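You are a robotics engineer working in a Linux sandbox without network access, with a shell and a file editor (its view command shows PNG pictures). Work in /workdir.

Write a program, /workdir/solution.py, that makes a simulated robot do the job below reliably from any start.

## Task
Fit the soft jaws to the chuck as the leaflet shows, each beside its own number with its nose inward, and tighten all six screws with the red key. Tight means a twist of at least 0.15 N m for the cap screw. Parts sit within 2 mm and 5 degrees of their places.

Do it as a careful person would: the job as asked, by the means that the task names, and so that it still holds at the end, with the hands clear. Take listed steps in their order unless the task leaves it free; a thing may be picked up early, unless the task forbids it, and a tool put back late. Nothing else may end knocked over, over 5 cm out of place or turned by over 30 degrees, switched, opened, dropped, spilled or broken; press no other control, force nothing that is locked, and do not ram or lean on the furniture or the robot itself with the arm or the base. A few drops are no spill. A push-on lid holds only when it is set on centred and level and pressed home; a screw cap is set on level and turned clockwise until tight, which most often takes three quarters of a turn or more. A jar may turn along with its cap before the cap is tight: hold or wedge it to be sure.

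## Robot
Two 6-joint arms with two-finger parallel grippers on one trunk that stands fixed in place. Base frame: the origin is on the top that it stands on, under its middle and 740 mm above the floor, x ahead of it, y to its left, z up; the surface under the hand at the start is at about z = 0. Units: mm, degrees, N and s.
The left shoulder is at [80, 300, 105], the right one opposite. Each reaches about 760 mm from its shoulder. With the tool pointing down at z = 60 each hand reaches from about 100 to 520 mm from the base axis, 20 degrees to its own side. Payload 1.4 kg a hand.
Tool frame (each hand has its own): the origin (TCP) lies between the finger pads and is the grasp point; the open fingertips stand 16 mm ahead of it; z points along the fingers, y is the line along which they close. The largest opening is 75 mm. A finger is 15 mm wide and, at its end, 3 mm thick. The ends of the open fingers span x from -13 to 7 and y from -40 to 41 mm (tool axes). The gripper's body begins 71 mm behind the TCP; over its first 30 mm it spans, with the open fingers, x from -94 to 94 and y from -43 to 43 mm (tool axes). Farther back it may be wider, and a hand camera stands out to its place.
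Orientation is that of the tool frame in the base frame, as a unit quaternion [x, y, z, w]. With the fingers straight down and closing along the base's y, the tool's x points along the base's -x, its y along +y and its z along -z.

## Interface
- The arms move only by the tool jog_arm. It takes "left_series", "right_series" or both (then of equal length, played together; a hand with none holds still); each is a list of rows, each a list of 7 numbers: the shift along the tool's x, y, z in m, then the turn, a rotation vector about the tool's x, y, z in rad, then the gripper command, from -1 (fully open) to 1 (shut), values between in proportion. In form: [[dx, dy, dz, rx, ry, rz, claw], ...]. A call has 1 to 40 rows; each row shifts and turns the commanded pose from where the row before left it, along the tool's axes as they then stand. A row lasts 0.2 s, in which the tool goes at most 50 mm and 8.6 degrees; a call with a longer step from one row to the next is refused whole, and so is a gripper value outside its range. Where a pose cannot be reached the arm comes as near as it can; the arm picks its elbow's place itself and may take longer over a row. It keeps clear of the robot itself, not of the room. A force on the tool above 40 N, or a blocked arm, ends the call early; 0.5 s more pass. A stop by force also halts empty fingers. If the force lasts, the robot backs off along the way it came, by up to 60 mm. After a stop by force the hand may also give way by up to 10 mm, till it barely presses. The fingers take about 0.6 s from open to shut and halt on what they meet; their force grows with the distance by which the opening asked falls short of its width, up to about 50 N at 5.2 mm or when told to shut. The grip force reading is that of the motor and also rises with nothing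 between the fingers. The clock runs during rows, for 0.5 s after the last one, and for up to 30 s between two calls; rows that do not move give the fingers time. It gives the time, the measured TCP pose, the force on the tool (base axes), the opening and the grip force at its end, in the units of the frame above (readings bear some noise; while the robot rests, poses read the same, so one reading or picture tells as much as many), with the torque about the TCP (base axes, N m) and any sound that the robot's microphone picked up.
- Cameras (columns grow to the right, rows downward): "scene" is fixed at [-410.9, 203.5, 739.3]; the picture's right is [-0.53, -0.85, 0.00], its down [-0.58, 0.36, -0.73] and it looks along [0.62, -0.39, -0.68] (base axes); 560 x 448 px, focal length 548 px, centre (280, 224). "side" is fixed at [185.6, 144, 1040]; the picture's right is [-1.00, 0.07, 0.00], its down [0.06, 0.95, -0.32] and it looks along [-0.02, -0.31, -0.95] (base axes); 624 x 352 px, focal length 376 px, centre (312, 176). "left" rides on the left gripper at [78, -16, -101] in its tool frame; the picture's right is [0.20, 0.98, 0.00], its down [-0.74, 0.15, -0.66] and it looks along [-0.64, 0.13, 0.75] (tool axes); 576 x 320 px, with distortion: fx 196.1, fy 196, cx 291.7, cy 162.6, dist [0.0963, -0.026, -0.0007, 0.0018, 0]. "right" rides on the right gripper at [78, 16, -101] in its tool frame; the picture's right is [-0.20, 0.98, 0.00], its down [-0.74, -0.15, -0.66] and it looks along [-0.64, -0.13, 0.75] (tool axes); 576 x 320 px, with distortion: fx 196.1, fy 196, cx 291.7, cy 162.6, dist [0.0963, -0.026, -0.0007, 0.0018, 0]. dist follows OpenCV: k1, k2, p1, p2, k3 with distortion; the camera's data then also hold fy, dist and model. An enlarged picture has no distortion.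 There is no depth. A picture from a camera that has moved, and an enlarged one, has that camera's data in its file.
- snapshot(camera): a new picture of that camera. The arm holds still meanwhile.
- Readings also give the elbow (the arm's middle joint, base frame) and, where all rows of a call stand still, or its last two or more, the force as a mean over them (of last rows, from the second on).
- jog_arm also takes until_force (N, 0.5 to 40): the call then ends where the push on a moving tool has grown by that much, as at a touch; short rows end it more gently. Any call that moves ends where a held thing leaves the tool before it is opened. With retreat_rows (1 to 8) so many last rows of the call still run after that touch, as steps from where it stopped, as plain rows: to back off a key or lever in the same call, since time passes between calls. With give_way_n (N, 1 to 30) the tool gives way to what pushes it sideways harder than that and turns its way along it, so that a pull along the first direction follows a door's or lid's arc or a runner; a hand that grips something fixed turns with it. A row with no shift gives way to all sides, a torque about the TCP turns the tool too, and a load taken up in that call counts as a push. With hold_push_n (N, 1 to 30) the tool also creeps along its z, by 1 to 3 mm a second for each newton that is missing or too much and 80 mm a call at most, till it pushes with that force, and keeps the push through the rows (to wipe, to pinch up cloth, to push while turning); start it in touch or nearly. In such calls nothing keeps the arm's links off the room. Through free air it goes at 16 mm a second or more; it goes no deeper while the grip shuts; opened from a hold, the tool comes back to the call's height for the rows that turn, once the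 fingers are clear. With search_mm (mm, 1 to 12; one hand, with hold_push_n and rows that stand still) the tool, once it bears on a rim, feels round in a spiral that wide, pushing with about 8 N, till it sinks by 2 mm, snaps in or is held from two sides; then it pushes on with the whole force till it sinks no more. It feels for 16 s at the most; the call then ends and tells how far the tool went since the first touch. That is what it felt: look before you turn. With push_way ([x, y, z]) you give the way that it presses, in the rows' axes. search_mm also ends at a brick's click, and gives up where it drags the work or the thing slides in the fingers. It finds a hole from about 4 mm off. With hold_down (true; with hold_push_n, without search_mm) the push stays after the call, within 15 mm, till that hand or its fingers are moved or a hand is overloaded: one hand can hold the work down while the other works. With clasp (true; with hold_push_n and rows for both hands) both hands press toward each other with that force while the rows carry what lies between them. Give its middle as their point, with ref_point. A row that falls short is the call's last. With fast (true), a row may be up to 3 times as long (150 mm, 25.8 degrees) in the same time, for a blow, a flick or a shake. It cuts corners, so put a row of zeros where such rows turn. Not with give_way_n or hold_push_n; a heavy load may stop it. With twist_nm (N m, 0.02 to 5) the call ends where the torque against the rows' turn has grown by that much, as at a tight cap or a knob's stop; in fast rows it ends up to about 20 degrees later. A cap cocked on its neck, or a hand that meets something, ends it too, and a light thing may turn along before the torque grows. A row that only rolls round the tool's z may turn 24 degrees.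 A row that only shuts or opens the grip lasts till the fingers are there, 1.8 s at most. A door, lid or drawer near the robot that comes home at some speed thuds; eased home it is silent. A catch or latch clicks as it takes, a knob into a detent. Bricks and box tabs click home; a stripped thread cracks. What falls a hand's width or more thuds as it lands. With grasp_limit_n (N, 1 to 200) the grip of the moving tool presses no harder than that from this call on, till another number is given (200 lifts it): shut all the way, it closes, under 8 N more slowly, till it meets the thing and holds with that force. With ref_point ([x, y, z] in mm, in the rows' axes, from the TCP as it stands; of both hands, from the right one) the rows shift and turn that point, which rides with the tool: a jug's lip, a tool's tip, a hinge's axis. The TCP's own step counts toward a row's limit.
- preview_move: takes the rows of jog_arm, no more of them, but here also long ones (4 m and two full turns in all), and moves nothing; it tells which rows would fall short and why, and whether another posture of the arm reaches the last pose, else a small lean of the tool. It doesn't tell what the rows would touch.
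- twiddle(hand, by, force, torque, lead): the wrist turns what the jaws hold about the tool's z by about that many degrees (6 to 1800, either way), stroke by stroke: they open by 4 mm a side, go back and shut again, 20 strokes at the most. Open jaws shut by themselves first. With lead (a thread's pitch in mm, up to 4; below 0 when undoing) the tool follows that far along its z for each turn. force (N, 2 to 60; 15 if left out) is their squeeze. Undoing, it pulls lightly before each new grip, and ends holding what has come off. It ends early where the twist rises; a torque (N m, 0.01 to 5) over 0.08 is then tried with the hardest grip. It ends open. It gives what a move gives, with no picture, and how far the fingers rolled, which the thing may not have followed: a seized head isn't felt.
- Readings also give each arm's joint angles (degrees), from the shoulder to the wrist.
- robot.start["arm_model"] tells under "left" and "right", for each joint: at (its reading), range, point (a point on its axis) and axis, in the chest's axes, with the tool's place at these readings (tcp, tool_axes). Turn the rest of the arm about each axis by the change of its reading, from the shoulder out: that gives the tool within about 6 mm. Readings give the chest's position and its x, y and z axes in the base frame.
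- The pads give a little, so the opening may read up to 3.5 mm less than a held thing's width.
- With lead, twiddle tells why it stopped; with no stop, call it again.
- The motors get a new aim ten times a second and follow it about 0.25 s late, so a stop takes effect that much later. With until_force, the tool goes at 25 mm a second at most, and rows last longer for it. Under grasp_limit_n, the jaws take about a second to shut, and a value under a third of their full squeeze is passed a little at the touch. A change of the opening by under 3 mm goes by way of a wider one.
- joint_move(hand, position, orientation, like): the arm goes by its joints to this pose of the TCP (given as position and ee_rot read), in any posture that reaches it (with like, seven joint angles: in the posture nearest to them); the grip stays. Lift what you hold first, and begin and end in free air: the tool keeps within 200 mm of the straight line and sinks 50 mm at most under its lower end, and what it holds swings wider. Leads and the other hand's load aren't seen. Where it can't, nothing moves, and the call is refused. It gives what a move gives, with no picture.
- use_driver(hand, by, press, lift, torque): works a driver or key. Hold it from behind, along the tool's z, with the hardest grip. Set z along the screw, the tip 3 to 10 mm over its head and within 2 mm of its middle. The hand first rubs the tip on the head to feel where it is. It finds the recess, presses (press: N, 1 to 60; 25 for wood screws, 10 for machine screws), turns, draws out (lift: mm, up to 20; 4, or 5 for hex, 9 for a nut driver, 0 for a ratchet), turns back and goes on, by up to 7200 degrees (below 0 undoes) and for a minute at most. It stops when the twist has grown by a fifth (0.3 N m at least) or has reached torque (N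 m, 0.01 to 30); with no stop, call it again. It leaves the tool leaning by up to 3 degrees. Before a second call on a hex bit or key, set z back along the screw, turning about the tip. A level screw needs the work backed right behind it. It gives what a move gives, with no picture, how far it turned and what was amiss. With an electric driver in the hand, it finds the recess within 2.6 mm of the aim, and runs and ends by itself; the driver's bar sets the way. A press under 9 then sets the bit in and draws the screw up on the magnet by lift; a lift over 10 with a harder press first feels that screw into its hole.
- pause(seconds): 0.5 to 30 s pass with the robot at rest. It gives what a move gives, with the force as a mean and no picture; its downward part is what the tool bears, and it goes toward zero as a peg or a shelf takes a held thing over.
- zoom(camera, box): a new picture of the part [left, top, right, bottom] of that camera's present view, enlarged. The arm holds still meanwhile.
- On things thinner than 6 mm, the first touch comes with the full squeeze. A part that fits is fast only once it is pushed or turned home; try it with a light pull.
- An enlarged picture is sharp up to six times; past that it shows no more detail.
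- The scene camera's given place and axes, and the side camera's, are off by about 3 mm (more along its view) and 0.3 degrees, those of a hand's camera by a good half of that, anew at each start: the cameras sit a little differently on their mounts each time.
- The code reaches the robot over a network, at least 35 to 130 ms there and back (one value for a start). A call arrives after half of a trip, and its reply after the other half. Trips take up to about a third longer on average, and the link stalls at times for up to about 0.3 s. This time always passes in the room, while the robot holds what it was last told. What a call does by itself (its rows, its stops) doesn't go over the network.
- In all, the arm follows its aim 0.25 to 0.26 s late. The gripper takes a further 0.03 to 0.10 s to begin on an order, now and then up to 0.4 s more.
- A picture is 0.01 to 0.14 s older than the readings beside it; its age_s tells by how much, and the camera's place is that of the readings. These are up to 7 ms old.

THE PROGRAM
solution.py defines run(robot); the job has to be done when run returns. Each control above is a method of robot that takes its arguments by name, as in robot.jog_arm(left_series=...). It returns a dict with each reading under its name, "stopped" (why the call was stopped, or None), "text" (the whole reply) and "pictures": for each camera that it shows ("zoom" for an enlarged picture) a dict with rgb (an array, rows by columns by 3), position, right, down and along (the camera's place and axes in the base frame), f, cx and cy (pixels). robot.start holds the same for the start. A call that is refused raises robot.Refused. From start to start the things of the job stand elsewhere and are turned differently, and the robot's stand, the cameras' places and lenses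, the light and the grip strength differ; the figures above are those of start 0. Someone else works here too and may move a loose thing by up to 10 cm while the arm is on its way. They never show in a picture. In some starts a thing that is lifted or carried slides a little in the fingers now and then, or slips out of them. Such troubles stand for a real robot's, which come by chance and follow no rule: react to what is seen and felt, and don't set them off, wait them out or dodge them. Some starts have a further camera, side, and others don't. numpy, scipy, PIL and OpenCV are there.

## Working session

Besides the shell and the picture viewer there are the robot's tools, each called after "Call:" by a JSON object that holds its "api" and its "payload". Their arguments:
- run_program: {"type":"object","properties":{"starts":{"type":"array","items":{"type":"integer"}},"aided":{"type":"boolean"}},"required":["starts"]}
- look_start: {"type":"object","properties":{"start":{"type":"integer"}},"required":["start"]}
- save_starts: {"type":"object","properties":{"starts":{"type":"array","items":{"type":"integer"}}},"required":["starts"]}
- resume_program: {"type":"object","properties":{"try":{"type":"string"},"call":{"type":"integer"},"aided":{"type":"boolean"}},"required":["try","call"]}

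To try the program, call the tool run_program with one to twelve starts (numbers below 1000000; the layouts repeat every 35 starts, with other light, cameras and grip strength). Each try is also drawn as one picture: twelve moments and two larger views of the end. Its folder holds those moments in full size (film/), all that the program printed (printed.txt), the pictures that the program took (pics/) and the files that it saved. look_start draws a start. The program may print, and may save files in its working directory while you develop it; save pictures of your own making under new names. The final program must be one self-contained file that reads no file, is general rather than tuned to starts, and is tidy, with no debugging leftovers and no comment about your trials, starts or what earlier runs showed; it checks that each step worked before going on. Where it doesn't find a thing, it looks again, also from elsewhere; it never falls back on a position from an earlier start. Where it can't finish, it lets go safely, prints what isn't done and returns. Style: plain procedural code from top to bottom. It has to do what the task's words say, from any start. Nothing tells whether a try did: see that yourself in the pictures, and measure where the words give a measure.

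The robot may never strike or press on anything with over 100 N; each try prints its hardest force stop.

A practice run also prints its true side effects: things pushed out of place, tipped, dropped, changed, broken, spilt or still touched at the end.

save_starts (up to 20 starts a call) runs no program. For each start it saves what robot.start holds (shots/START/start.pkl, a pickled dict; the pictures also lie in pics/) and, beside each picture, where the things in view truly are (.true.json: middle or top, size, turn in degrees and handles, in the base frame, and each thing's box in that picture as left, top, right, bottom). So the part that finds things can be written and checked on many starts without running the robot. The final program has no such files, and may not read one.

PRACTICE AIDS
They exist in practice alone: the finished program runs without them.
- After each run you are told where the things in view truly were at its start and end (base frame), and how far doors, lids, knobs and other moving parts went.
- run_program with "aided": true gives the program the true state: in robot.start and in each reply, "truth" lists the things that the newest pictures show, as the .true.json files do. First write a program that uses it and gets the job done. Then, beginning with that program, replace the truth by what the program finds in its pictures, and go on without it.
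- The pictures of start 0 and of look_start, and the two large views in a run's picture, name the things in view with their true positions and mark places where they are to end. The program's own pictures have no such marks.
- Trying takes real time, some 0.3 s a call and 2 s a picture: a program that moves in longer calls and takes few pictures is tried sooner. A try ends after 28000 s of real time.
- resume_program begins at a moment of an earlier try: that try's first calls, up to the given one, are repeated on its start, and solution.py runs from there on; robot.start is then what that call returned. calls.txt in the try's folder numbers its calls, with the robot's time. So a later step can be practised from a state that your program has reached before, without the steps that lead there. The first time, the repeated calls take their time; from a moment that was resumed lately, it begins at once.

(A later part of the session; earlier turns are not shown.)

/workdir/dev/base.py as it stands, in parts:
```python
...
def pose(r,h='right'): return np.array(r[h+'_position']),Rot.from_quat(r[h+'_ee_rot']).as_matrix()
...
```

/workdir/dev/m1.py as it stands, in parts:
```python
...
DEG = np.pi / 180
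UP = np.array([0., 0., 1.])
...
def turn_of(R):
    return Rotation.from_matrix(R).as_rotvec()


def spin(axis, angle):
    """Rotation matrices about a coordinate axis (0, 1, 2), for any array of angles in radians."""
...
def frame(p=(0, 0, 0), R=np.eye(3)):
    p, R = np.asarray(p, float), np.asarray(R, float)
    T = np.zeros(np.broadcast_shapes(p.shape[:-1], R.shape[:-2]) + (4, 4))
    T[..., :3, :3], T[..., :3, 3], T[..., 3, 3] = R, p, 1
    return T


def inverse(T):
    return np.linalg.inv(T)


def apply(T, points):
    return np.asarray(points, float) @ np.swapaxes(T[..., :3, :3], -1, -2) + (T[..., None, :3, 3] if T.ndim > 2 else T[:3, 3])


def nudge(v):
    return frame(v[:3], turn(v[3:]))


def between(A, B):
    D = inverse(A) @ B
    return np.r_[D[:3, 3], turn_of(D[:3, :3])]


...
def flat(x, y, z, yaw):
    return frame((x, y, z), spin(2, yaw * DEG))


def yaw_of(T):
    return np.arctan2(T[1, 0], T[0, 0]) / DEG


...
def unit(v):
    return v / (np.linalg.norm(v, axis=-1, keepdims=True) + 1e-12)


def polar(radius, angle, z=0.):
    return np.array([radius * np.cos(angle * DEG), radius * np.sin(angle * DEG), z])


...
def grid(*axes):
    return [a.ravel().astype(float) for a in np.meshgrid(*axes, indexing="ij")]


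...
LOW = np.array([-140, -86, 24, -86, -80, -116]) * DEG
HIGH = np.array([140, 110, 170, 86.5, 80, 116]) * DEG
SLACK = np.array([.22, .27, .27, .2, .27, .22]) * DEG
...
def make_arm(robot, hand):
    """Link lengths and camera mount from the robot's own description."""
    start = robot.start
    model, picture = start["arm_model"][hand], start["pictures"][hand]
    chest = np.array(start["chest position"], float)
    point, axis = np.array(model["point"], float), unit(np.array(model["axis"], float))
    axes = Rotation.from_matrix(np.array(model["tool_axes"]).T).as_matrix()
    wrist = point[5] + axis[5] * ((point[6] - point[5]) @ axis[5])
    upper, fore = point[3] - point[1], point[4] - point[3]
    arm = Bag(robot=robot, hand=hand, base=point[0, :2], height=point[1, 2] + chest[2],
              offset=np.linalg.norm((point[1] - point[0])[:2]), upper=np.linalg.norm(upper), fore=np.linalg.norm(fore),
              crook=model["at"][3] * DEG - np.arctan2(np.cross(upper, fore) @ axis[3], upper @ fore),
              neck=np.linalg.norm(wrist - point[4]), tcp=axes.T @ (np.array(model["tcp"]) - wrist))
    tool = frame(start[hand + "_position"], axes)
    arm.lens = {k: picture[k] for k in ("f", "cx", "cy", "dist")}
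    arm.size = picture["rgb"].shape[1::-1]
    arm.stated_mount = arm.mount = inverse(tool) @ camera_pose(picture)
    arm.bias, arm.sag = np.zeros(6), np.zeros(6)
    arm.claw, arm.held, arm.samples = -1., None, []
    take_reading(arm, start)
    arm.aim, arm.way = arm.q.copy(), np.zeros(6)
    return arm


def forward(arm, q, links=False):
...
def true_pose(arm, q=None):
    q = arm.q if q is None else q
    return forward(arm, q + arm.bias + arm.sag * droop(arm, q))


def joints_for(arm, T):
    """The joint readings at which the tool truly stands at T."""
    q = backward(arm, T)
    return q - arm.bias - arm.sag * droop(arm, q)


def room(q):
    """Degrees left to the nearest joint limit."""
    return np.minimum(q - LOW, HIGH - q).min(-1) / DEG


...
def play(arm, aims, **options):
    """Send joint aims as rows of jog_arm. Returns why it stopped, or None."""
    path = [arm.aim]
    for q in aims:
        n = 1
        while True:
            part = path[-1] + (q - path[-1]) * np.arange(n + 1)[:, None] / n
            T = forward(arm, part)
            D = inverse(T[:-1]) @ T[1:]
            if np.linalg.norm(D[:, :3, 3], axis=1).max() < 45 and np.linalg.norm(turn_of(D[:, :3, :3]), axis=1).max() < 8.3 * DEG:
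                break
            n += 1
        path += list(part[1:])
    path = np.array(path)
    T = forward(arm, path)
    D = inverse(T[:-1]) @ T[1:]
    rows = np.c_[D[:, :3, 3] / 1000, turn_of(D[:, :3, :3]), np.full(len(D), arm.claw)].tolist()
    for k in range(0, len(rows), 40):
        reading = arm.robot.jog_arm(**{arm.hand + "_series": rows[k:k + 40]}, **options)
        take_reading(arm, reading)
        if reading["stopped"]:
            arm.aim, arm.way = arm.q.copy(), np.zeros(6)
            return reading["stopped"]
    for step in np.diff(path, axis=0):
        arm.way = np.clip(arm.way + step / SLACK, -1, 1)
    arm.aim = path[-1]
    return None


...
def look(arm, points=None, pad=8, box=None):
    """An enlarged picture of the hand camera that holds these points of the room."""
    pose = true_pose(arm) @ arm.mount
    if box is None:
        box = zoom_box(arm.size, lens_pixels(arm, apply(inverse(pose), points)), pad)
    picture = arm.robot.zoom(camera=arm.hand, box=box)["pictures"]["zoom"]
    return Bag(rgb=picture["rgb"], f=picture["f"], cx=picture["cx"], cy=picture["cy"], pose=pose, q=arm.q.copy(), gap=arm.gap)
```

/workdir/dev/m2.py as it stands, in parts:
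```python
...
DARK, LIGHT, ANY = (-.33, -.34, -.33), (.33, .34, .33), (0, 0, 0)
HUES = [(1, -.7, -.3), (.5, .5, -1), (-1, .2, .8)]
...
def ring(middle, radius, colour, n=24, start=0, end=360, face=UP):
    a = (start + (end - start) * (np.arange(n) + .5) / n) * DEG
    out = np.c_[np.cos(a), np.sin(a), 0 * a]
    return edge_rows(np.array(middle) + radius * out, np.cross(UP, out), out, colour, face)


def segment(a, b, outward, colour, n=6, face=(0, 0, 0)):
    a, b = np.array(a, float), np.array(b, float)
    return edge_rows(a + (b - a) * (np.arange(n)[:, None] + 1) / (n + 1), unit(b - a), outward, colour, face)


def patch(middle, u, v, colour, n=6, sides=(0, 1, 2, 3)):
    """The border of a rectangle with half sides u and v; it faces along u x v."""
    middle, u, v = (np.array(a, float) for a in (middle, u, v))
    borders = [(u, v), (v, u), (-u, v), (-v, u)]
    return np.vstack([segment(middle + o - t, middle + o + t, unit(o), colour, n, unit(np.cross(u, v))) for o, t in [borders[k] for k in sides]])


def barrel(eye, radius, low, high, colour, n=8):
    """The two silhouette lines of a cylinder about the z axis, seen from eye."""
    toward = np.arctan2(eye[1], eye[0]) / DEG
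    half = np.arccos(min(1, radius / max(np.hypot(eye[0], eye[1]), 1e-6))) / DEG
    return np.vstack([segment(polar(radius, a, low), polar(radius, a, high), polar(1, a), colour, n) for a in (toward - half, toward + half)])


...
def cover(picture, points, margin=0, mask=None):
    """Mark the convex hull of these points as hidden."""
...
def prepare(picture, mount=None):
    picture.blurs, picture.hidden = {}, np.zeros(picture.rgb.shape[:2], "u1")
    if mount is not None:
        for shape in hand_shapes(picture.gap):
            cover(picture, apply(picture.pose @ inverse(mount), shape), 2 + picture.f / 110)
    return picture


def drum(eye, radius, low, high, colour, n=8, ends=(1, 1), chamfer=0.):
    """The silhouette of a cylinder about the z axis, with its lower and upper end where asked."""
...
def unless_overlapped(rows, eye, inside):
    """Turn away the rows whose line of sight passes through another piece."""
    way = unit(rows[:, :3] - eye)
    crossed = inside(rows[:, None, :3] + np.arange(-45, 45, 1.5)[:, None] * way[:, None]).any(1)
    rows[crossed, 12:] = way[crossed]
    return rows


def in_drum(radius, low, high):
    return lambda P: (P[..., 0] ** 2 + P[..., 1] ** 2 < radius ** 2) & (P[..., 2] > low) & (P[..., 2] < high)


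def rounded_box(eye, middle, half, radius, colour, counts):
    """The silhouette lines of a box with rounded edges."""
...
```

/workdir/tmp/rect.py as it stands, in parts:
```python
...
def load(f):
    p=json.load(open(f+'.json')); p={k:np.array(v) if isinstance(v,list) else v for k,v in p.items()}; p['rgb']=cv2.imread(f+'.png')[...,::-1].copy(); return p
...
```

View /workdir/tmp/a.jpg

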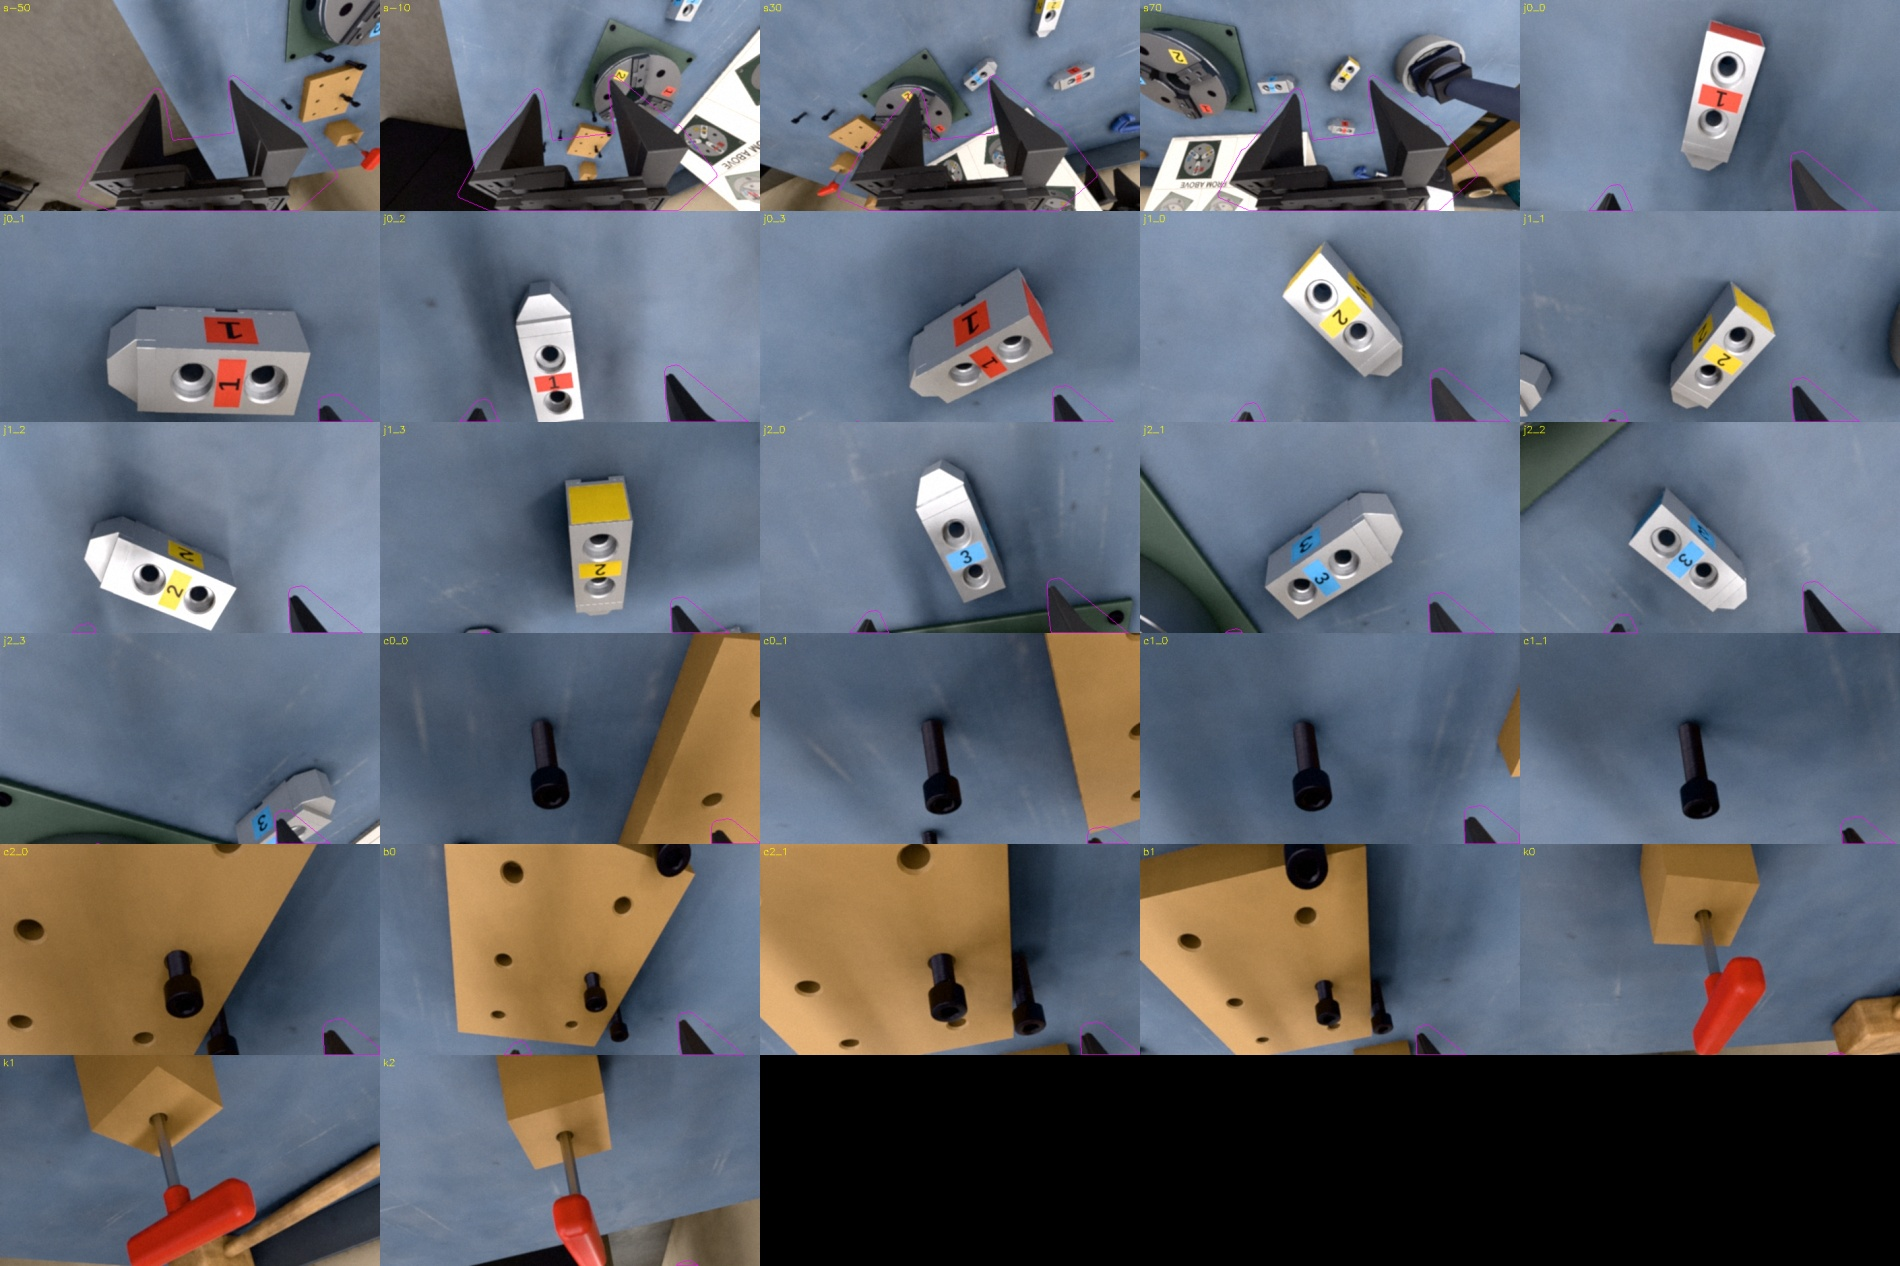

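```bash
cd /workdir; python3 tmp/jm.py; cp tmp/a.jpg tmp/b.jpg; python3 tmp/sm.py; python3 tmp/cal3.py
```

```text
0 0 180 0.9 0.79 [216.74  66.63   6.28] [-0.02 -0.05  1.  ] [0.18 0.27 0.39 0.56 0.3  0.2 ]
0 1 180 0.84 0.63 [222.88  71.89   6.19] [-0.04 -0.05  1.  ] [0.2  0.19 0.27 0.26 0.42 0.29]
0 2 180 0.83 0.49 [224.02  72.87  15.13] [-0.13 -0.07  0.99] [0.49 0.32 0.57 0.59 0.55 0.36]
0 3 180 0.86 0.69 [219.31  67.94  11.05] [-0.03 -0.03  1.  ] [0.15 0.34 0.3  0.32 0.24 0.23]
1 0 180 0.88 0.65 [131.35 -65.73   4.41] [-0.04 -0.04  1.  ] [0.45 0.24 0.56 0.41 0.79 0.31]
1 1 180 0.84 0.7 [134.63 -61.02   7.12] [-0.02 -0.04  1.  ] [0.22 0.25 0.41 0.41 0.33 0.24]
1 2 180 0.88 0.56 [129.72 -52.52   6.27] [-0.01 -0.05  1.  ] [0.33 0.26 0.46 0.41 0.65 0.39]
1 3 180 0.9 0.66 [130.37 -62.43   9.97] [-0.   -0.03  1.  ] [0.42 0.26 0.35 0.53 0.29 0.24]
2 0 180 0.87 0.65 [ 270.93 -136.5     0.97] [-0.02 -0.    1.  ] [0.92 1.01 1.19 1.73 0.97 0.32]
2 1 180 0.86 0.73 [ 275.33 -132.52    4.96] [-0.02 -0.02  1.  ] [0.32 0.23 0.39 0.35 0.46 0.27]
2 2 180 0.87 0.7 [ 277.33 -124.45    5.18] [-0.03 -0.02  1.  ] [0.43 0.29 0.59 0.43 0.69 0.33]
2 3 180 0.23 0.18 [ 278.58 -111.22   17.13] [-0.03 -0.13  0.99] [1.9  1.09 1.44 1.67 1.31 0.86]
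share [0.93 0.94 0.88 0.93 0.94 0.89 0.87 0.83 0.94 0.94 0.95] {'cb': 7.99, 'lx': 4.76, 'ly': 9.92, 'w': 13.15, 'back': 26.23, 'sh': 32.92, 'nose': 43.02, 'nw': 4.97, 'nz': 24.59, 'sx': 8.98, 'sz': 8.85, 'szc': 16.49, 'by': 12.04, 'bz': 11.77, 'bzc': 17.36, 'bot': 1.25, 'nb': 3.93}
sd [0.03 0.03 0.04 0.04 0.07 0.16 0.13 0.12 0.12 0.05 0.1  0.12 0.08 0.17 0.2  0.22 0.37]
0 0 0.87 1.0 [ 457.09 -477.51    4.7 ] [0.   0.06 1.  ] [0.64 0.39 0.88 0.43 0.67 1.  ]
0 1 0.88 0.91 [ 455.35 -474.55    5.76] [-0.    0.06  1.  ] [0.36 0.61 0.64 0.73 0.46 1.  ]
1 0 0.88 0.95 [ 483.94 -550.66    5.3 ] [0.01 0.06 1.  ] [0.55 0.42 0.8  0.47 0.59 1.  ]
1 1 0.88 0.9 [ 482.12 -549.69    6.75] [-0.    0.08  1.  ] [0.28 0.6  0.58 0.73 0.38 1.  ]
share [0.96 0.95 0.96 0.97] {'r': 4.07, 'hr': 6.61, 'hl': 26.79, 'tip': -0.21, 'c1': 0.15}
sd [0.05 0.09 0.4  0.22 0.14]
0 0.82 0.85 [ 697.24 -488.42   18.34] [-0.07  0.06  1.  ] [1.36 0.66 0.69 0.44 0.51 0.4 ]
1 0.78 0.62 [ 701.82 -490.45   17.52] [-0.05  0.06  1.  ] [1.02 1.19 0.41 0.57 0.47 0.87]
2 0.85 0.93 [ 686.44 -481.79   22.96] [-0.02  0.07  1.  ] [2.71 0.41 0.52 0.25 0.9  0.25]
share [1.   0.97 1.  ] {'hy': 8.75, 'hz': 9.58, 'rho': 4.77, 'cr': 6.94, 'cz': 79.38, 'sr': 3.31}
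sd [0.19 0.2  0.73 0.17 0.35 0.07]
[ 0.    5.71  5.31  0.27 -0.02  0.  ] [0.   1.4  0.23 0.23 0.22 0.  ]
(0, 0, 0, 0) rms [0.6  0.7  0.39 0.17 0.14 0.17] 
 W [-8.12  7.1   8.84 -0.03] cam [ 2.06  0.61 -2.86  0.11 -0.06 -0.11] 
 off [-0.44 -0.18  0.24  1.87 -1.39  3.22]
(1, 0, 0, 0) rms [0.56 0.59 0.39 0.17 0.15 0.16] 
 W [-7.63  6.69  6.53 -0.03] cam [ 2.04  0.21 -2.41  0.09 -0.04 -0.1 ] 
 off [-0.45 -0.1   0.82  1.3  -1.39  3.2 ] ('grav', array([ 0.  ,  0.  , -0.06,  0.64, -0.24,  0.04]))
(1, 1, 0, 0) rms [0.5  0.55 0.38 0.17 0.15 0.13] 
 W [-7.15  6.42  6.77 -0.03] cam [ 2.03  0.31 -2.59  0.09 -0.04 -0.1 ] 
 off [-0.44  0.12  0.68  1.32 -1.39  3.21] ('grav', array([ 0.  , -0.01, -0.06,  0.61, -0.29,  0.03])) ('dir', array([-0.07,  0.03,  0.04,  0.02, -0.01, -0.03]))
(1, 1, 1, 0) rms [0.49 0.52 0.39 0.16 0.14 0.13] 
 W [-7.25  6.49  6.56 -0.03] cam [ 1.99  0.39 -2.65  0.07 -0.05 -0.1 ] 
 off [-0.43  0.05  0.42  1.23 -1.39  3.23] ('grav', array([ 0.  , -0.01, -0.07,  0.34, -0.54,  0.03])) ('dir', array([-0.07,  0.04,  0.04,  0.02, -0.  , -0.03])) ('sgn', array([-0.  ,  0.05,  0.42,  0.14,  0.07,  0.62]))
(1, 1, 1, 1) rms [0.45 0.38 0.38 0.17 0.14 0.13] 
 W [-7.13  6.27  4.58 -0.02] cam [ 1.86 -0.4  -1.86  0.08 -0.05 -0.1 ] 
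 off [-0.49  0.21  0.11  0.94 -1.38  3.21] ('grav', array([-0.  , -0.07,  0.07,  0.55,  0.19,  0.01])) ('dir', array([-0.09,  0.02,  0.  , -0.  , -0.02, -0.02])) ('sgn', array([0.  , 0.21, 0.11, 0.12, 0.06, 0.29])) ('gain', array([0.51, 1.59, 1.03, 1.66, 0.91, 0.02]))
cmd-read [0.26 0.32 0.36 0.27 0.32 0.29] [0.21 0.28 0.28 0.17 0.29 0.22]
```

View /workdir/tmp/b.jpg

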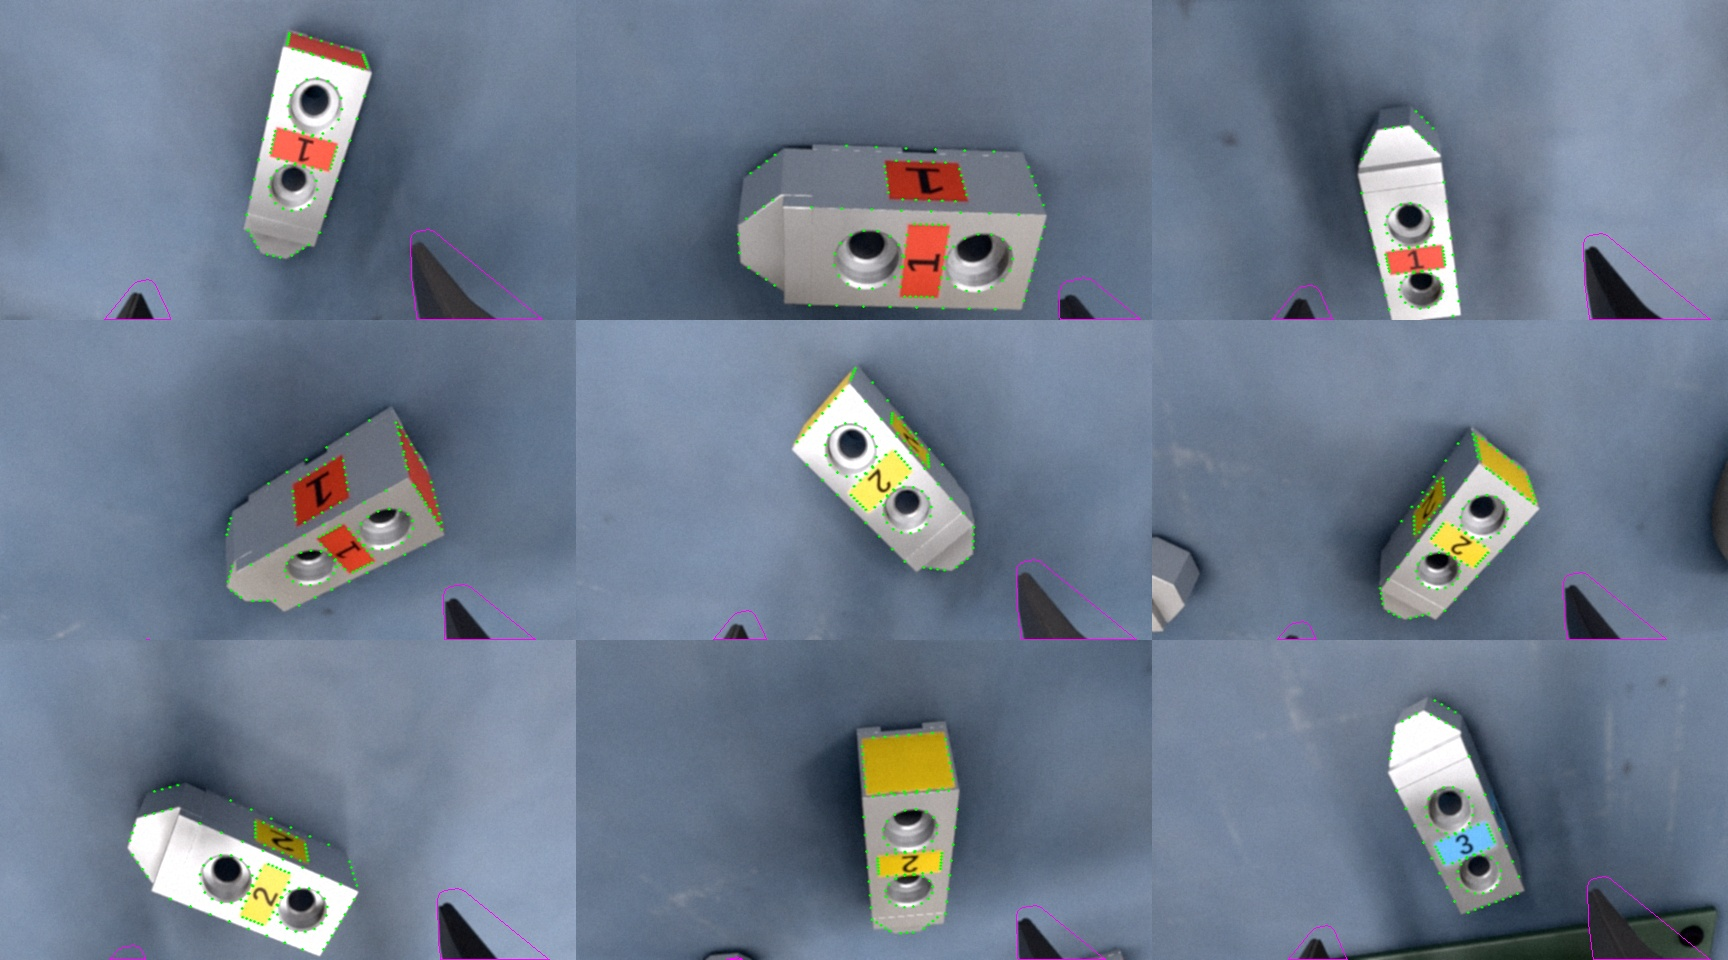

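```bash
cd /workdir; cat > dev/m3.py <<'E'
from m2 import *

# ---------------------------------------------------------------- the things of the job
# Each thing has an outline for the cameras and solids (frame, half sides, corner radius) for the planner.

CHUCK_TOP, SEAT, HOLE = 58., 4., 13.
SCREW, SHANK, KEY = 35., 27., 110.
RED = HUES[0]


def solid(middle, half, radius=0., R=np.eye(3)):
    return frame(middle, R), np.array(half, float), radius


def post(radius, low, high):
    return solid((0, 0, (low + high) / 2), (radius, radius, (high - low) / 2), radius)


def rod(a, b, radius):
    way = unit(b - a)
    side = unit(np.cross(way, [.3, .9, .1]))
    return solid((a + b) / 2, (radius, radius, np.linalg.norm(b - a) / 2 + radius / 2), radius, np.c_[side, np.cross(way, side), way])


def make_chuck(pose):
    rows, solids = [], [post(82.5, -CHUCK_TOP, 0), solid((0, 0, 3 - CHUCK_TOP), (95, 95, 3))]
    for k in range(3):
        rows += [patch(polar(62, 30 + 120 * k), (10, 0, 0), (0, 9, 0), HUES[k]), ring(polar(58, 78 + 120 * k), 7.5, DARK),
                 ring((0, 0, -.8), 82.5, ANY, 14, 120 * k + 14, 120 * k + 106)]
        rows += [ring(polar(r, 120 * k, 8), 3.45, DARK, 10) for r in (42, 68)]
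        solids.append(solid(polar(55, 120 * k, 4), (28, 13, 4), 0, spin(2, 120 * k * DEG)))
    return Bag(kind="chuck", pose=pose, outline=np.vstack(rows), solids=solids)


def seat_of(chuck, k):
    return chuck.pose @ flat(*polar(55, 120 * k, SEAT), 120 * k + 180)


def make_jaw(k, pose):
    """Its origin lies under the middle between the holes; x points to the nose."""
    rows = [ring((x, 0, 30), 8, ANY, 16) for x in (-HOLE, HOLE)]
    rows += [patch((0, 0, 30), (4.8, 0, 0), (0, 9.9, 0), HUES[k]), patch((3.4, 0, 30), (29.6, 0, 0), (0, 13.1, 0), ANY, 8, (1, 2, 3)),
             patch((-26.1, 0, 17.3), (0, -12, 0), (0, 0, 11.8), HUES[k]), segment((43, -5, 24.5), (43, 5, 24.5), (1, 0, 0), ANY, 3, UP)]
    for s in (-1, 1):
        rows += [patch((0, s * 13.1, 16.5), (-s * 9, 0, 0), (0, 0, 8.9), HUES[k], 5),
                 segment((-26, s * 13.1, .6), (25, s * 13.1, .6), -UP, ANY, 6, (0, s, 0)),
                 segment((-26.1, s * 13.1, 4), (-26.1, s * 13.1, 30), (-1, 0, 0), ANY, 5, (0, s, 0)),
                 segment((33, s * 13.1, 24.5), (43, s * 5, 24.5), (.6, s * .8, 0), ANY, 4, UP),
                 segment((33, s * 13.1, 4), (43, s * 5, 4), -UP, ANY, 4, (.6, s * .8, 0))]
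    return Bag(kind="jaw", number=k, pose=pose, outline=np.vstack(rows), solids=[solid((3.5, 0, 15), (29.5, 13, 15)), solid((34, 0, 14.5), (9, 9, 10.5), 5)])


def screw_outline(sunk=0.):
    """A screw with its tip at the origin, of which the lowest part may be out of sight."""
    def outline(eye):
        shank = drum(eye, 4.05, sunk, SHANK, DARK, 14, (sunk == 0, 0))
        head = drum(eye, 6.6, SHANK, SCREW, DARK, 5, (1, 1), .15)
        return np.vstack([unless_overlapped(shank, eye, in_drum(7, SHANK - .5, SCREW)), unless_overlapped(head, eye, in_drum(4.5, 0, SHANK - 1))])
    return outline


def make_screw(pose, sunk=0.):
    return Bag(kind="screw", pose=pose, outline=screw_outline(sunk), solids=[post(4, 0, SHANK), post(6.5, SHANK, SCREW)])


def key_outline(sunk=0.):
    """The key with its tip at the origin and its handle along x."""
    middle, half = np.array([0, 0, KEY - 9.7]), np.array([40, 8.8, 9.7])
    collar = in_drum(7.5, 79.5, 92)

    def handle(P):
        return (np.abs(P - middle) < half).all(-1)

    def outline(eye):
        return np.vstack([unless_overlapped(rounded_box(eye, middle, half, 4.8, RED, (14, 4, 4)), eye, in_drum(7.5, 79.5, 90)),
                          unless_overlapped(drum(eye, 7, 79.5, 92, RED, 5, (1, 0), .3), eye, handle),
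                          unless_overlapped(barrel(eye, 3.3, sunk, 79, ANY, 24), eye, lambda P: handle(P) | collar(P))])
    return outline


def make_key(pose, sunk=0.):
    return Bag(kind="key", pose=pose, outline=key_outline(sunk), solids=[post(3.5, 0, 80), post(7, 80, 92), solid((0, 0, KEY - 10), (40, 9, 10))])


def make_leaflet(pose, half_length):
    """A folded card that stands like a roof; its ridge runs along x."""
    return Bag(kind="leaflet", pose=pose, solids=[solid((0, s * 40, 132), (half_length, 10, 142), 0, spin(0, s * 20 * DEG)) for s in (-1, 1)])


def corners(thing, pose=None):
    """Points whose hull holds the thing."""
    points = []
    for T, half, radius in thing.solids:
        a, z = grid(np.arange(22.5, 360, 45) * DEG, (-half[2], half[2]))
        out = np.c_[np.cos(a), np.sin(a)]
        points.append(apply(T, np.c_[np.sign(out) * (half[:2] - radius) + 1.08 * radius * out, z]))
    return apply(thing.pose if pose is None else pose, np.vstack(points))


def middle_of(thing):
    points = corners(thing, np.eye(4))
    return apply(thing.pose, (points.min(0) + points.max(0)) / 2)


def cover_thing(picture, thing, margin=2.):
    for part in thing.solids:
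        cover(picture, corners(Bag(pose=thing.pose, solids=[part])), margin * picture.f / 150)


def view(arm, points, pad=8, hide=()):
    """An enlarged picture of these points, with the hand, its load and the given things masked."""
    picture = prepare(look(arm, points, pad), arm.mount)
    for thing in hide:
        cover_thing(picture, thing)
    return picture


def outline_points(thing):
    return apply(thing.pose, thing.outline[:, :3]) if thing.kind == "chuck" else corners(thing)


# ---------------------------------------------------------------- calibration
# The joints read a few degrees off. Sightings of one fixed thing from many sides tell by how much.

def note_sighting(arm, picture, found):
    seen = inverse(picture.pose) @ found.pose
    tool = inverse(arm.mount @ seen)
    lever = np.block([[tool[:3, :3], np.cross(tool[:3, 3], tool[:3, :3].T).T], [np.zeros((3, 3)), tool[:3, :3]]])
    scatter = 2 * np.linalg.inv(found.information) + lever @ np.diag([.4 ** 2] * 3 + [(.15 * DEG) ** 2] * 3) @ lever.T
    arm.samples.append((picture.q, seen, np.linalg.inv(np.linalg.cholesky(scatter))))


def calibrate(arm, thing, height):
    q, seen, whiten = (np.array(a) for a in zip(*arm.samples))
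    x, y = thing.pose[:2, 3]
    guess = flat(x, y, height, yaw_of(thing.pose))
    spread = np.array([.3, 1, 1.5, 3, 3, 3, .01, .3, .3, .7, .7, .01, 2, 2, 2, .3, .3, .3, 50, 50, ZSPREAD[0], 20])

    def misses(v):
        arm.bias, arm.sag = v[:6] * DEG, v[6:12] * DEG
        arm.mount = arm.stated_mount @ nudge(np.r_[v[12:15], v[15:18] * DEG])
        thing.pose = guess @ flat(*v[18:])
        D = inverse(true_pose(arm, q) @ arm.mount @ seen) @ thing.pose
        e = np.einsum("nij,nj->ni", whiten, np.c_[D[:, :3, 3], turn_of(D[:, :3, :3])])
        size = np.linalg.norm(e, axis=1, keepdims=True)
        return np.r_[(e * robust[0] / np.sqrt(1 + robust[1] * size ** 2 / 36)).ravel(), v / spread]
    v = np.zeros(len(spread))
    for robust in ((1, 0), (1, 1)):
        v = least_squares(misses, v, x_scale=spread, max_nfev=20).x
    return np.sqrt(np.mean(misses(v)[:6 * len(q)] ** 2))


ZSPREAD = [5.]
E
cat > dev/m4.py <<'E'
from m3 import *

# ---------------------------------------------------------------- keeping clear


class Trouble(Exception):
    """A step that can't be done from here."""


def hand_beads(arm, gap):
    """Balls (x, y, z, radius) that fill the hand, in the tool's frame."""
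    beads = []
    for z, back in ((15.5, -6), (11, -12), (6, -18), (0, -25), (-8, -35), (-17, -47), (-27, -60), (-38, -92)):
        r = 1.5 + (15.5 - z) * .16
        beads += [(x, s * (gap / 2 + r), z, r) for s in (-1, 1) for x in np.linspace(back + r, 6.5 - r, 3 + (back < -20) + (back < -50))]
    wide = max(43, gap / 2 + 24) - 15
    beads += [(x, y, -61, 17) for x, y in zip(*grid(np.linspace(-82, -7, 4), np.linspace(-wide, wide, 4)))]
    beads += [(-44, 0, z, 36) for z in (-100, -135, -170)]
    eye = arm.stated_mount[:3, 3]
    return np.array(beads + [(*(eye + [7, 0, -4]), 24), (45, eye[1], -112, 16), (12, eye[1] / 2, -112, 18)])


def thing_beads(thing, pose):
    beads = []
    for T, half, _ in thing.solids:
        axis, r = np.argmax(half), np.sort(half)[1]
        along = np.linspace(r - half[axis], half[axis] - r, int(half[axis] / max(r, 5)) + 2)
        beads.append(np.c_[apply(pose @ T, along[:, None] * np.eye(3)[axis]), np.full(len(along), r)])
    return np.vstack(beads)


def distance(points, things):
    """From each point to the nearest of these things, up to 100 mm."""
    flat_points = points.reshape(-1, 3)
    nearest = np.full(len(flat_points), 100.)
    for thing in things:
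        hull = corners(thing)
        near = np.nonzero(((flat_points > hull.min(0) - 100) & (flat_points < hull.max(0) + 100)).all(1))[0]
        for T, half, radius in thing.solids:
            p = np.abs(apply(inverse(thing.pose @ T), flat_points[near])) - half
            a, b = p[:, 0] + radius, p[:, 1] + radius
            side = np.hypot(np.maximum(a, 0), np.maximum(b, 0)) + np.minimum(np.maximum(a, b), 0) - radius
            d = np.hypot(np.maximum(side, 0), np.maximum(p[:, 2], 0)) + np.minimum(np.maximum(side, p[:, 2]), 0)
            nearest[near] = np.minimum(nearest[near], d - getattr(thing, "berth", 0))
    return nearest.reshape(points.shape[:-1])


def arm_beads(arm, q):
    """Balls along the links behind the hand, in the room."""
    T, shoulder, elbow, hinge, wrist, _ = forward(arm, q + arm.bias, True)
    places = [wrist, hinge] + [hinge + (elbow - hinge) * k / 4 for k in range(1, 5)] + [(elbow + shoulder) / 2]
    return np.stack(places, -2), np.array([42, 45, 40, 40, 40, 48, 45])


def arm_as_thing(arm):
    T, shoulder, elbow, hinge, wrist, _ = forward(arm, arm.q + arm.bias, True)
    hand = (T @ frame((0, 0, -90)), np.array([100., 65, 108]), 0.)
    return Bag(kind="arm", pose=np.eye(4), berth=25, solids=[rod(np.r_[arm.base, 0], shoulder, 50), rod(shoulder, elbow, 45), rod(elbow, hinge, 45), rod(hinge, wrist, 45), hand])


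def make_mast():
    """The post that stands between the arms."""
    foot = np.array([-55., 0, 0])
    return Bag(kind="mast", pose=np.eye(4), berth=10, solids=[solid(foot + [0, 0, 35], (55, 55, 35), 55), rod(foot + [0, 0, 60], foot + [-110, 0, 480], 35)])


def clearance(arm, q, gap=None, skip=(), load=True):
    """Room in mm between the arm at each of these joint readings and everything known."""
    q = np.atleast_2d(q)
    beads = hand_beads(arm, arm.gap if gap is None else gap)
    if arm.held and load:
        beads = np.vstack([beads, thing_beads(arm.held, arm.grip)])
    links, radii = arm_beads(arm, q)
    points = np.concatenate([apply(true_pose(arm, q), beads[:, :3]), links], 1)
    things = [t for t in arm.things if t is not arm.held and not any(t is s for s in skip)] + [arm_as_thing(arm.other)]
    own = np.hypot(np.linalg.norm(points[..., :2] - arm.base, axis=-1), np.maximum(points[..., 2] - arm.height, 0)) - 65
    return (np.minimum(np.minimum(distance(points, things), points[..., 2]), own) - np.r_[beads[:, 3], radii]).min(1)


def rate(arm, poses, gap=None, skip=(), load=True):
    """For each pose, the degrees to the joints' limits and the room around the arm (-99: out of reach)."""
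    q = joints_for(arm, poses)
    spare = np.where(np.linalg.norm((true_pose(arm, q) - poses)[:, :3, 3], axis=1) < 1, room(q), -99)
    free = np.full(len(q), -99.)
    if (spare > 0).any():
        free[spare > 0] = clearance(arm, q[spare > 0], gap, skip, load)
    return spare, free


def span(a, b):
    return np.abs((a - b) * [2.5, 2.5, 2, 1.2, 1, .8]).max(-1) / DEG


def way_is_free(arm, a, b, margin, ends):
    """Near its ends a way need not be roomier than they are."""
    n = int(span(a, b) / 4) + 2
    s = np.linspace(0, 1, n + 1)[1:-1]
    need = np.minimum(margin, np.minimum(ends[0] - 2 + .1 * s * span(a, b), ends[1] - 2 + .1 * (1 - s) * span(a, b)))
    return (clearance(arm, a + s[:, None] * (b - a)) >= need).all()


def route(arm, goal, margin=22):
    """Joint aims that lead from here to the goal without touching anything."""
    ends = np.array([arm.q, goal])
    free = clearance(arm, ends)
    if way_is_free(arm, arm.q, goal, margin, free):
        return [goal]
    rng = np.random.default_rng(0)
    T = true_pose(arm, ends)
    raised = np.concatenate([frame(rng.normal(0, 12, (40, 3)) + rng.uniform(15, 130, (40, 1)) * UP) @ t for t in T])
    mixed = ends[0] + rng.uniform(-.1, 1.1, (220, 1)) * (ends[1] - ends[0]) + rng.normal(0, [15, 20, 20, 25, 15, 20], (220, 6)) * DEG
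    nodes = np.clip(np.vstack([joints_for(arm, raised), mixed - [0, 15 * DEG, 0, 0, 0, 0]]), LOW + DEG, HIGH - DEG)
    nodes = nodes[clearance(arm, nodes) > margin + 3]
    nodes = nodes[np.argsort(span(nodes, ends[0]) + span(nodes, ends[1]))][:110]
    outward, inward = [], []
    for node in nodes:
        leaves, arrives = (way_is_free(arm, ends[k], node, margin, (free[k], 99)) for k in (0, 1))
        if leaves and arrives:
            return [node, goal]
        for a, b in [(node, b) for b in inward[:6] if leaves] + [(a, node) for a in outward[:6] if arrives]:
            if way_is_free(arm, a, b, margin, (99, 99)):
                return [a, b, goal]
        outward, inward = outward + [node] * int(leaves), inward + [node] * int(arrives)
    if margin > 8:
        return route(arm, goal, margin / 2)
    raise Trouble("no free way for the " + arm.hand + " arm")


# ---------------------------------------------------------------- moving


def eased(start, aims, pace):
    """The way through these aims in steps of about pace degrees that begin and end gently."""
    path = np.array([start] + list(aims))
    along = np.r_[0, np.cumsum(span(path[1:], path[:-1]) + 1e-6)]
    n = int(along[-1] / pace) + 3
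    steps = np.minimum(np.minimum(np.arange(1, n + 1), np.arange(n, 0, -1)) / 2.5, 1)
    at = np.union1d(np.cumsum(steps) / steps.sum() * along[-1] * (1 - 1e-9), along[1:-1])
    return np.stack([np.interp(at, along, path[:, j]) for j in range(6)], 1)


def travel(arm, T):
    goal = np.clip(joints_for(arm, T), LOW, HIGH)
    for _ in range(3):
        stop = play(arm, eased(arm.aim, route(arm, goal), 9 if arm.held else 12))
        if not stop:
            return
        print("travel stopped:", stop)
    raise Trouble("the " + arm.hand + " arm is blocked: " + stop)


def line(arm, A, B, step):
    """Joint readings along the straight way from A to B, about step mm or degrees apart."""
    v = between(A, B)
    n = int(np.ceil(max(np.linalg.norm(v[:3]), np.linalg.norm(v[3:]) / DEG, 1e-3) / step))
    return joints_for(arm, np.array([A @ nudge(v * k / n) for k in range(1, n + 1)]))


def with_lead(arm, path):
    """Aims that run ahead of the path by as much as the joints' friction holds them back."""
    aims, way, last = [], arm.way, arm.aim - arm.way * SLACK - arm.trim
    for q in path:
        way, last = np.clip(way + (q - last) / (.5 * SLACK), -1, 1), q
        aims.append(np.clip(q + arm.trim + way * SLACK, LOW - DEG, HIGH + DEG))
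    return aims, way


def aimed_pose(arm):
    return true_pose(arm, arm.aim - arm.way * SLACK - arm.trim)


def follow(arm, path, **options):
    aims, way = with_lead(arm, path)
    stop = play(arm, aims, **options)
    arm.way = 0 * way if stop else way
    return stop


def glide(arm, T, step=8., **options):
    return follow(arm, line(arm, aimed_pose(arm), T, step), **options)


def settle(arm, T, point=(0, 0, 0), within=.8, tries=5):
    """Shake the joints free of their friction until this point of the tool rests where T puts it."""
    goal = joints_for(arm, T)
    for k in range(tries):
        play(arm, [goal + arm.trim + a * SLACK for a in (1.8, -1.6, 1.3, -1.1, .9, -.7, 0)])
        arm.way = np.zeros(6)
        miss = apply(true_pose(arm), point) - apply(T, point)
        if np.linalg.norm(miss * [1, 1, .4]) < within:
            break
        arm.trim = arm.trim + (goal - arm.q) * (.7 if k == 0 else .4)
    return miss


def set_gap(arm, gap, **options):
    arm.claw = float(np.clip(1 - gap / 37.5, -1, 1))
    return play(arm, [arm.aim] * 2, **options)
E
python3 - <<'E'
import re
s=open('/workdir/dev/m1.py').read()
s=s.replace("""    for step in np.diff(path, axis=0):
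        arm.way = np.clip(arm.way + step / SLACK, -1, 1)
    arm.aim = path[-1]
""","""    for step in np.diff(path, axis=0):
        arm.way = np.clip(arm.way + step / SLACK, -1, 1)
    arm.aim = path[-1]
""").replace("arm.aim, arm.way = arm.q.copy(), np.zeros(6)\n    return arm","arm.aim, arm.way, arm.trim = arm.q.copy(), np.zeros(6), np.zeros(6)\n    return arm")
open('/workdir/dev/m1.py','w').write(s)
E
python3 - <<'E'
import pickle,numpy as np
d=pickle.load(open('/workdir/shots/5/start.pkl','rb'))
print(d.keys()); print(d['text'][:1500])
E
cat runs/010_start2/printed.txt | head; cat runs/009_start5/printed.txt | tail -30
```

```text
dict_keys(['stopped', 'text', 'time', 'left_position', 'left_ee_rot', 'left_ft_force', 'left_moment', 'left_finger_gap', 'left_grip_force', 'left_joint angles', 'left_elbow', 'right_position', 'right_ee_rot', 'right_ft_force', 'right_moment', 'right_finger_gap', 'right_grip_force', 'right_joint angles', 'right_elbow', 'chest position', 'chest axes', 'pictures', 'arm_model'])
time: 0.0
left_position: [387.3, 220.7, 126.0]
left_ee_rot: [0.001, 1.0, -0.001, -0.007]
left_ft_force: [0.1, -0.2, 0.6]
left_moment: [0.02, -0.01, -0.03]
left_finger_gap: 75.1
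left_grip_force: 0.1
left_joint angles: [11.9, 25.0, 0.0, 74.0, 81.8, 89.7, 11.9]
left_elbow: [189.0, 272.9, 344.1]
right_position: [188.2, -627.7, 121.8]
right_ee_rot: [0.001, 1.0, -0.007, -0.003]
right_ft_force: [0.4, 0.4, -0.3]
right_moment: [-0.03, 0.02, 0.0]
right_finger_gap: 75.1
right_grip_force: 0.0
right_joint angles: [-62.0, 21.3, 0.0, 80.0, 78.1, 90.6, -61.9]
right_elbow: [114.0, -402.0, 351.0]
chest position: [0.1, -0.2, 105.0]
chest axes: [[1.0, 0.0, 0.0], [0.0, 1.0, 0.0], [0.0, 0.0, 1.0]]
{'base': array([  60., -300.]), 'height': np.float64(105.0), 'offset': np.float64(20.041207548448764), 'upper': np.float64(264.0040908773953), 'fore': np.float64(252.27130237107824), 'crook': np.float64(0.24013316932857198), 'neck': np.float64(73.99458116486082), 'tcp': array([ 43.99,   0.  , 166.35])}
[-61.98  21.3   79.99  78.17   0.68 -61.87] [-62.0, 21.3, 0.0, 80.0, 78.1, 90.6, -61.9] [-11.95  25.    73.89  81.88   0.28 -11.83] [11.9, 25.0, 0.0, 74.0, 81.8, 89.7, 11.9]
limit [-61.98  22.56  69.05  87.84   0.68 -61.87]
lead [[2.6  0.96 1.6  0.7  1.07 1.53 0.81 1.56 1.03 0.89]
 [1.02 1.52 1.24 1.06 0.4  0.91 0.59 2.   1.08 0.31]
 [1.56 1.23 0.89 0.64 0.79 1.4  0.51 0.86 0.48 0.81]
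 [1.29 1.05 0.46 0.54 1.75 0.5  0.72 1.59 1.38 0.26]]
dither [[0.59 1.12 0.18 0.73 0.94 0.37 0.23 1.06 0.49 0.42]
 [1.14 1.44 1.04 0.69 0.78 0.7  0.74 0.98 0.89 0.82]]
limit [57.35 30.47 61.21 88.32 -0.   72.66]
limit [57.35 30.47 61.21 88.32 -0.   72.66]
limit [ 72.03  30.47  61.21  88.32  -0.   -72.66]
limit [ 72.03  30.47  61.21  88.32  -0.   -72.66]
```

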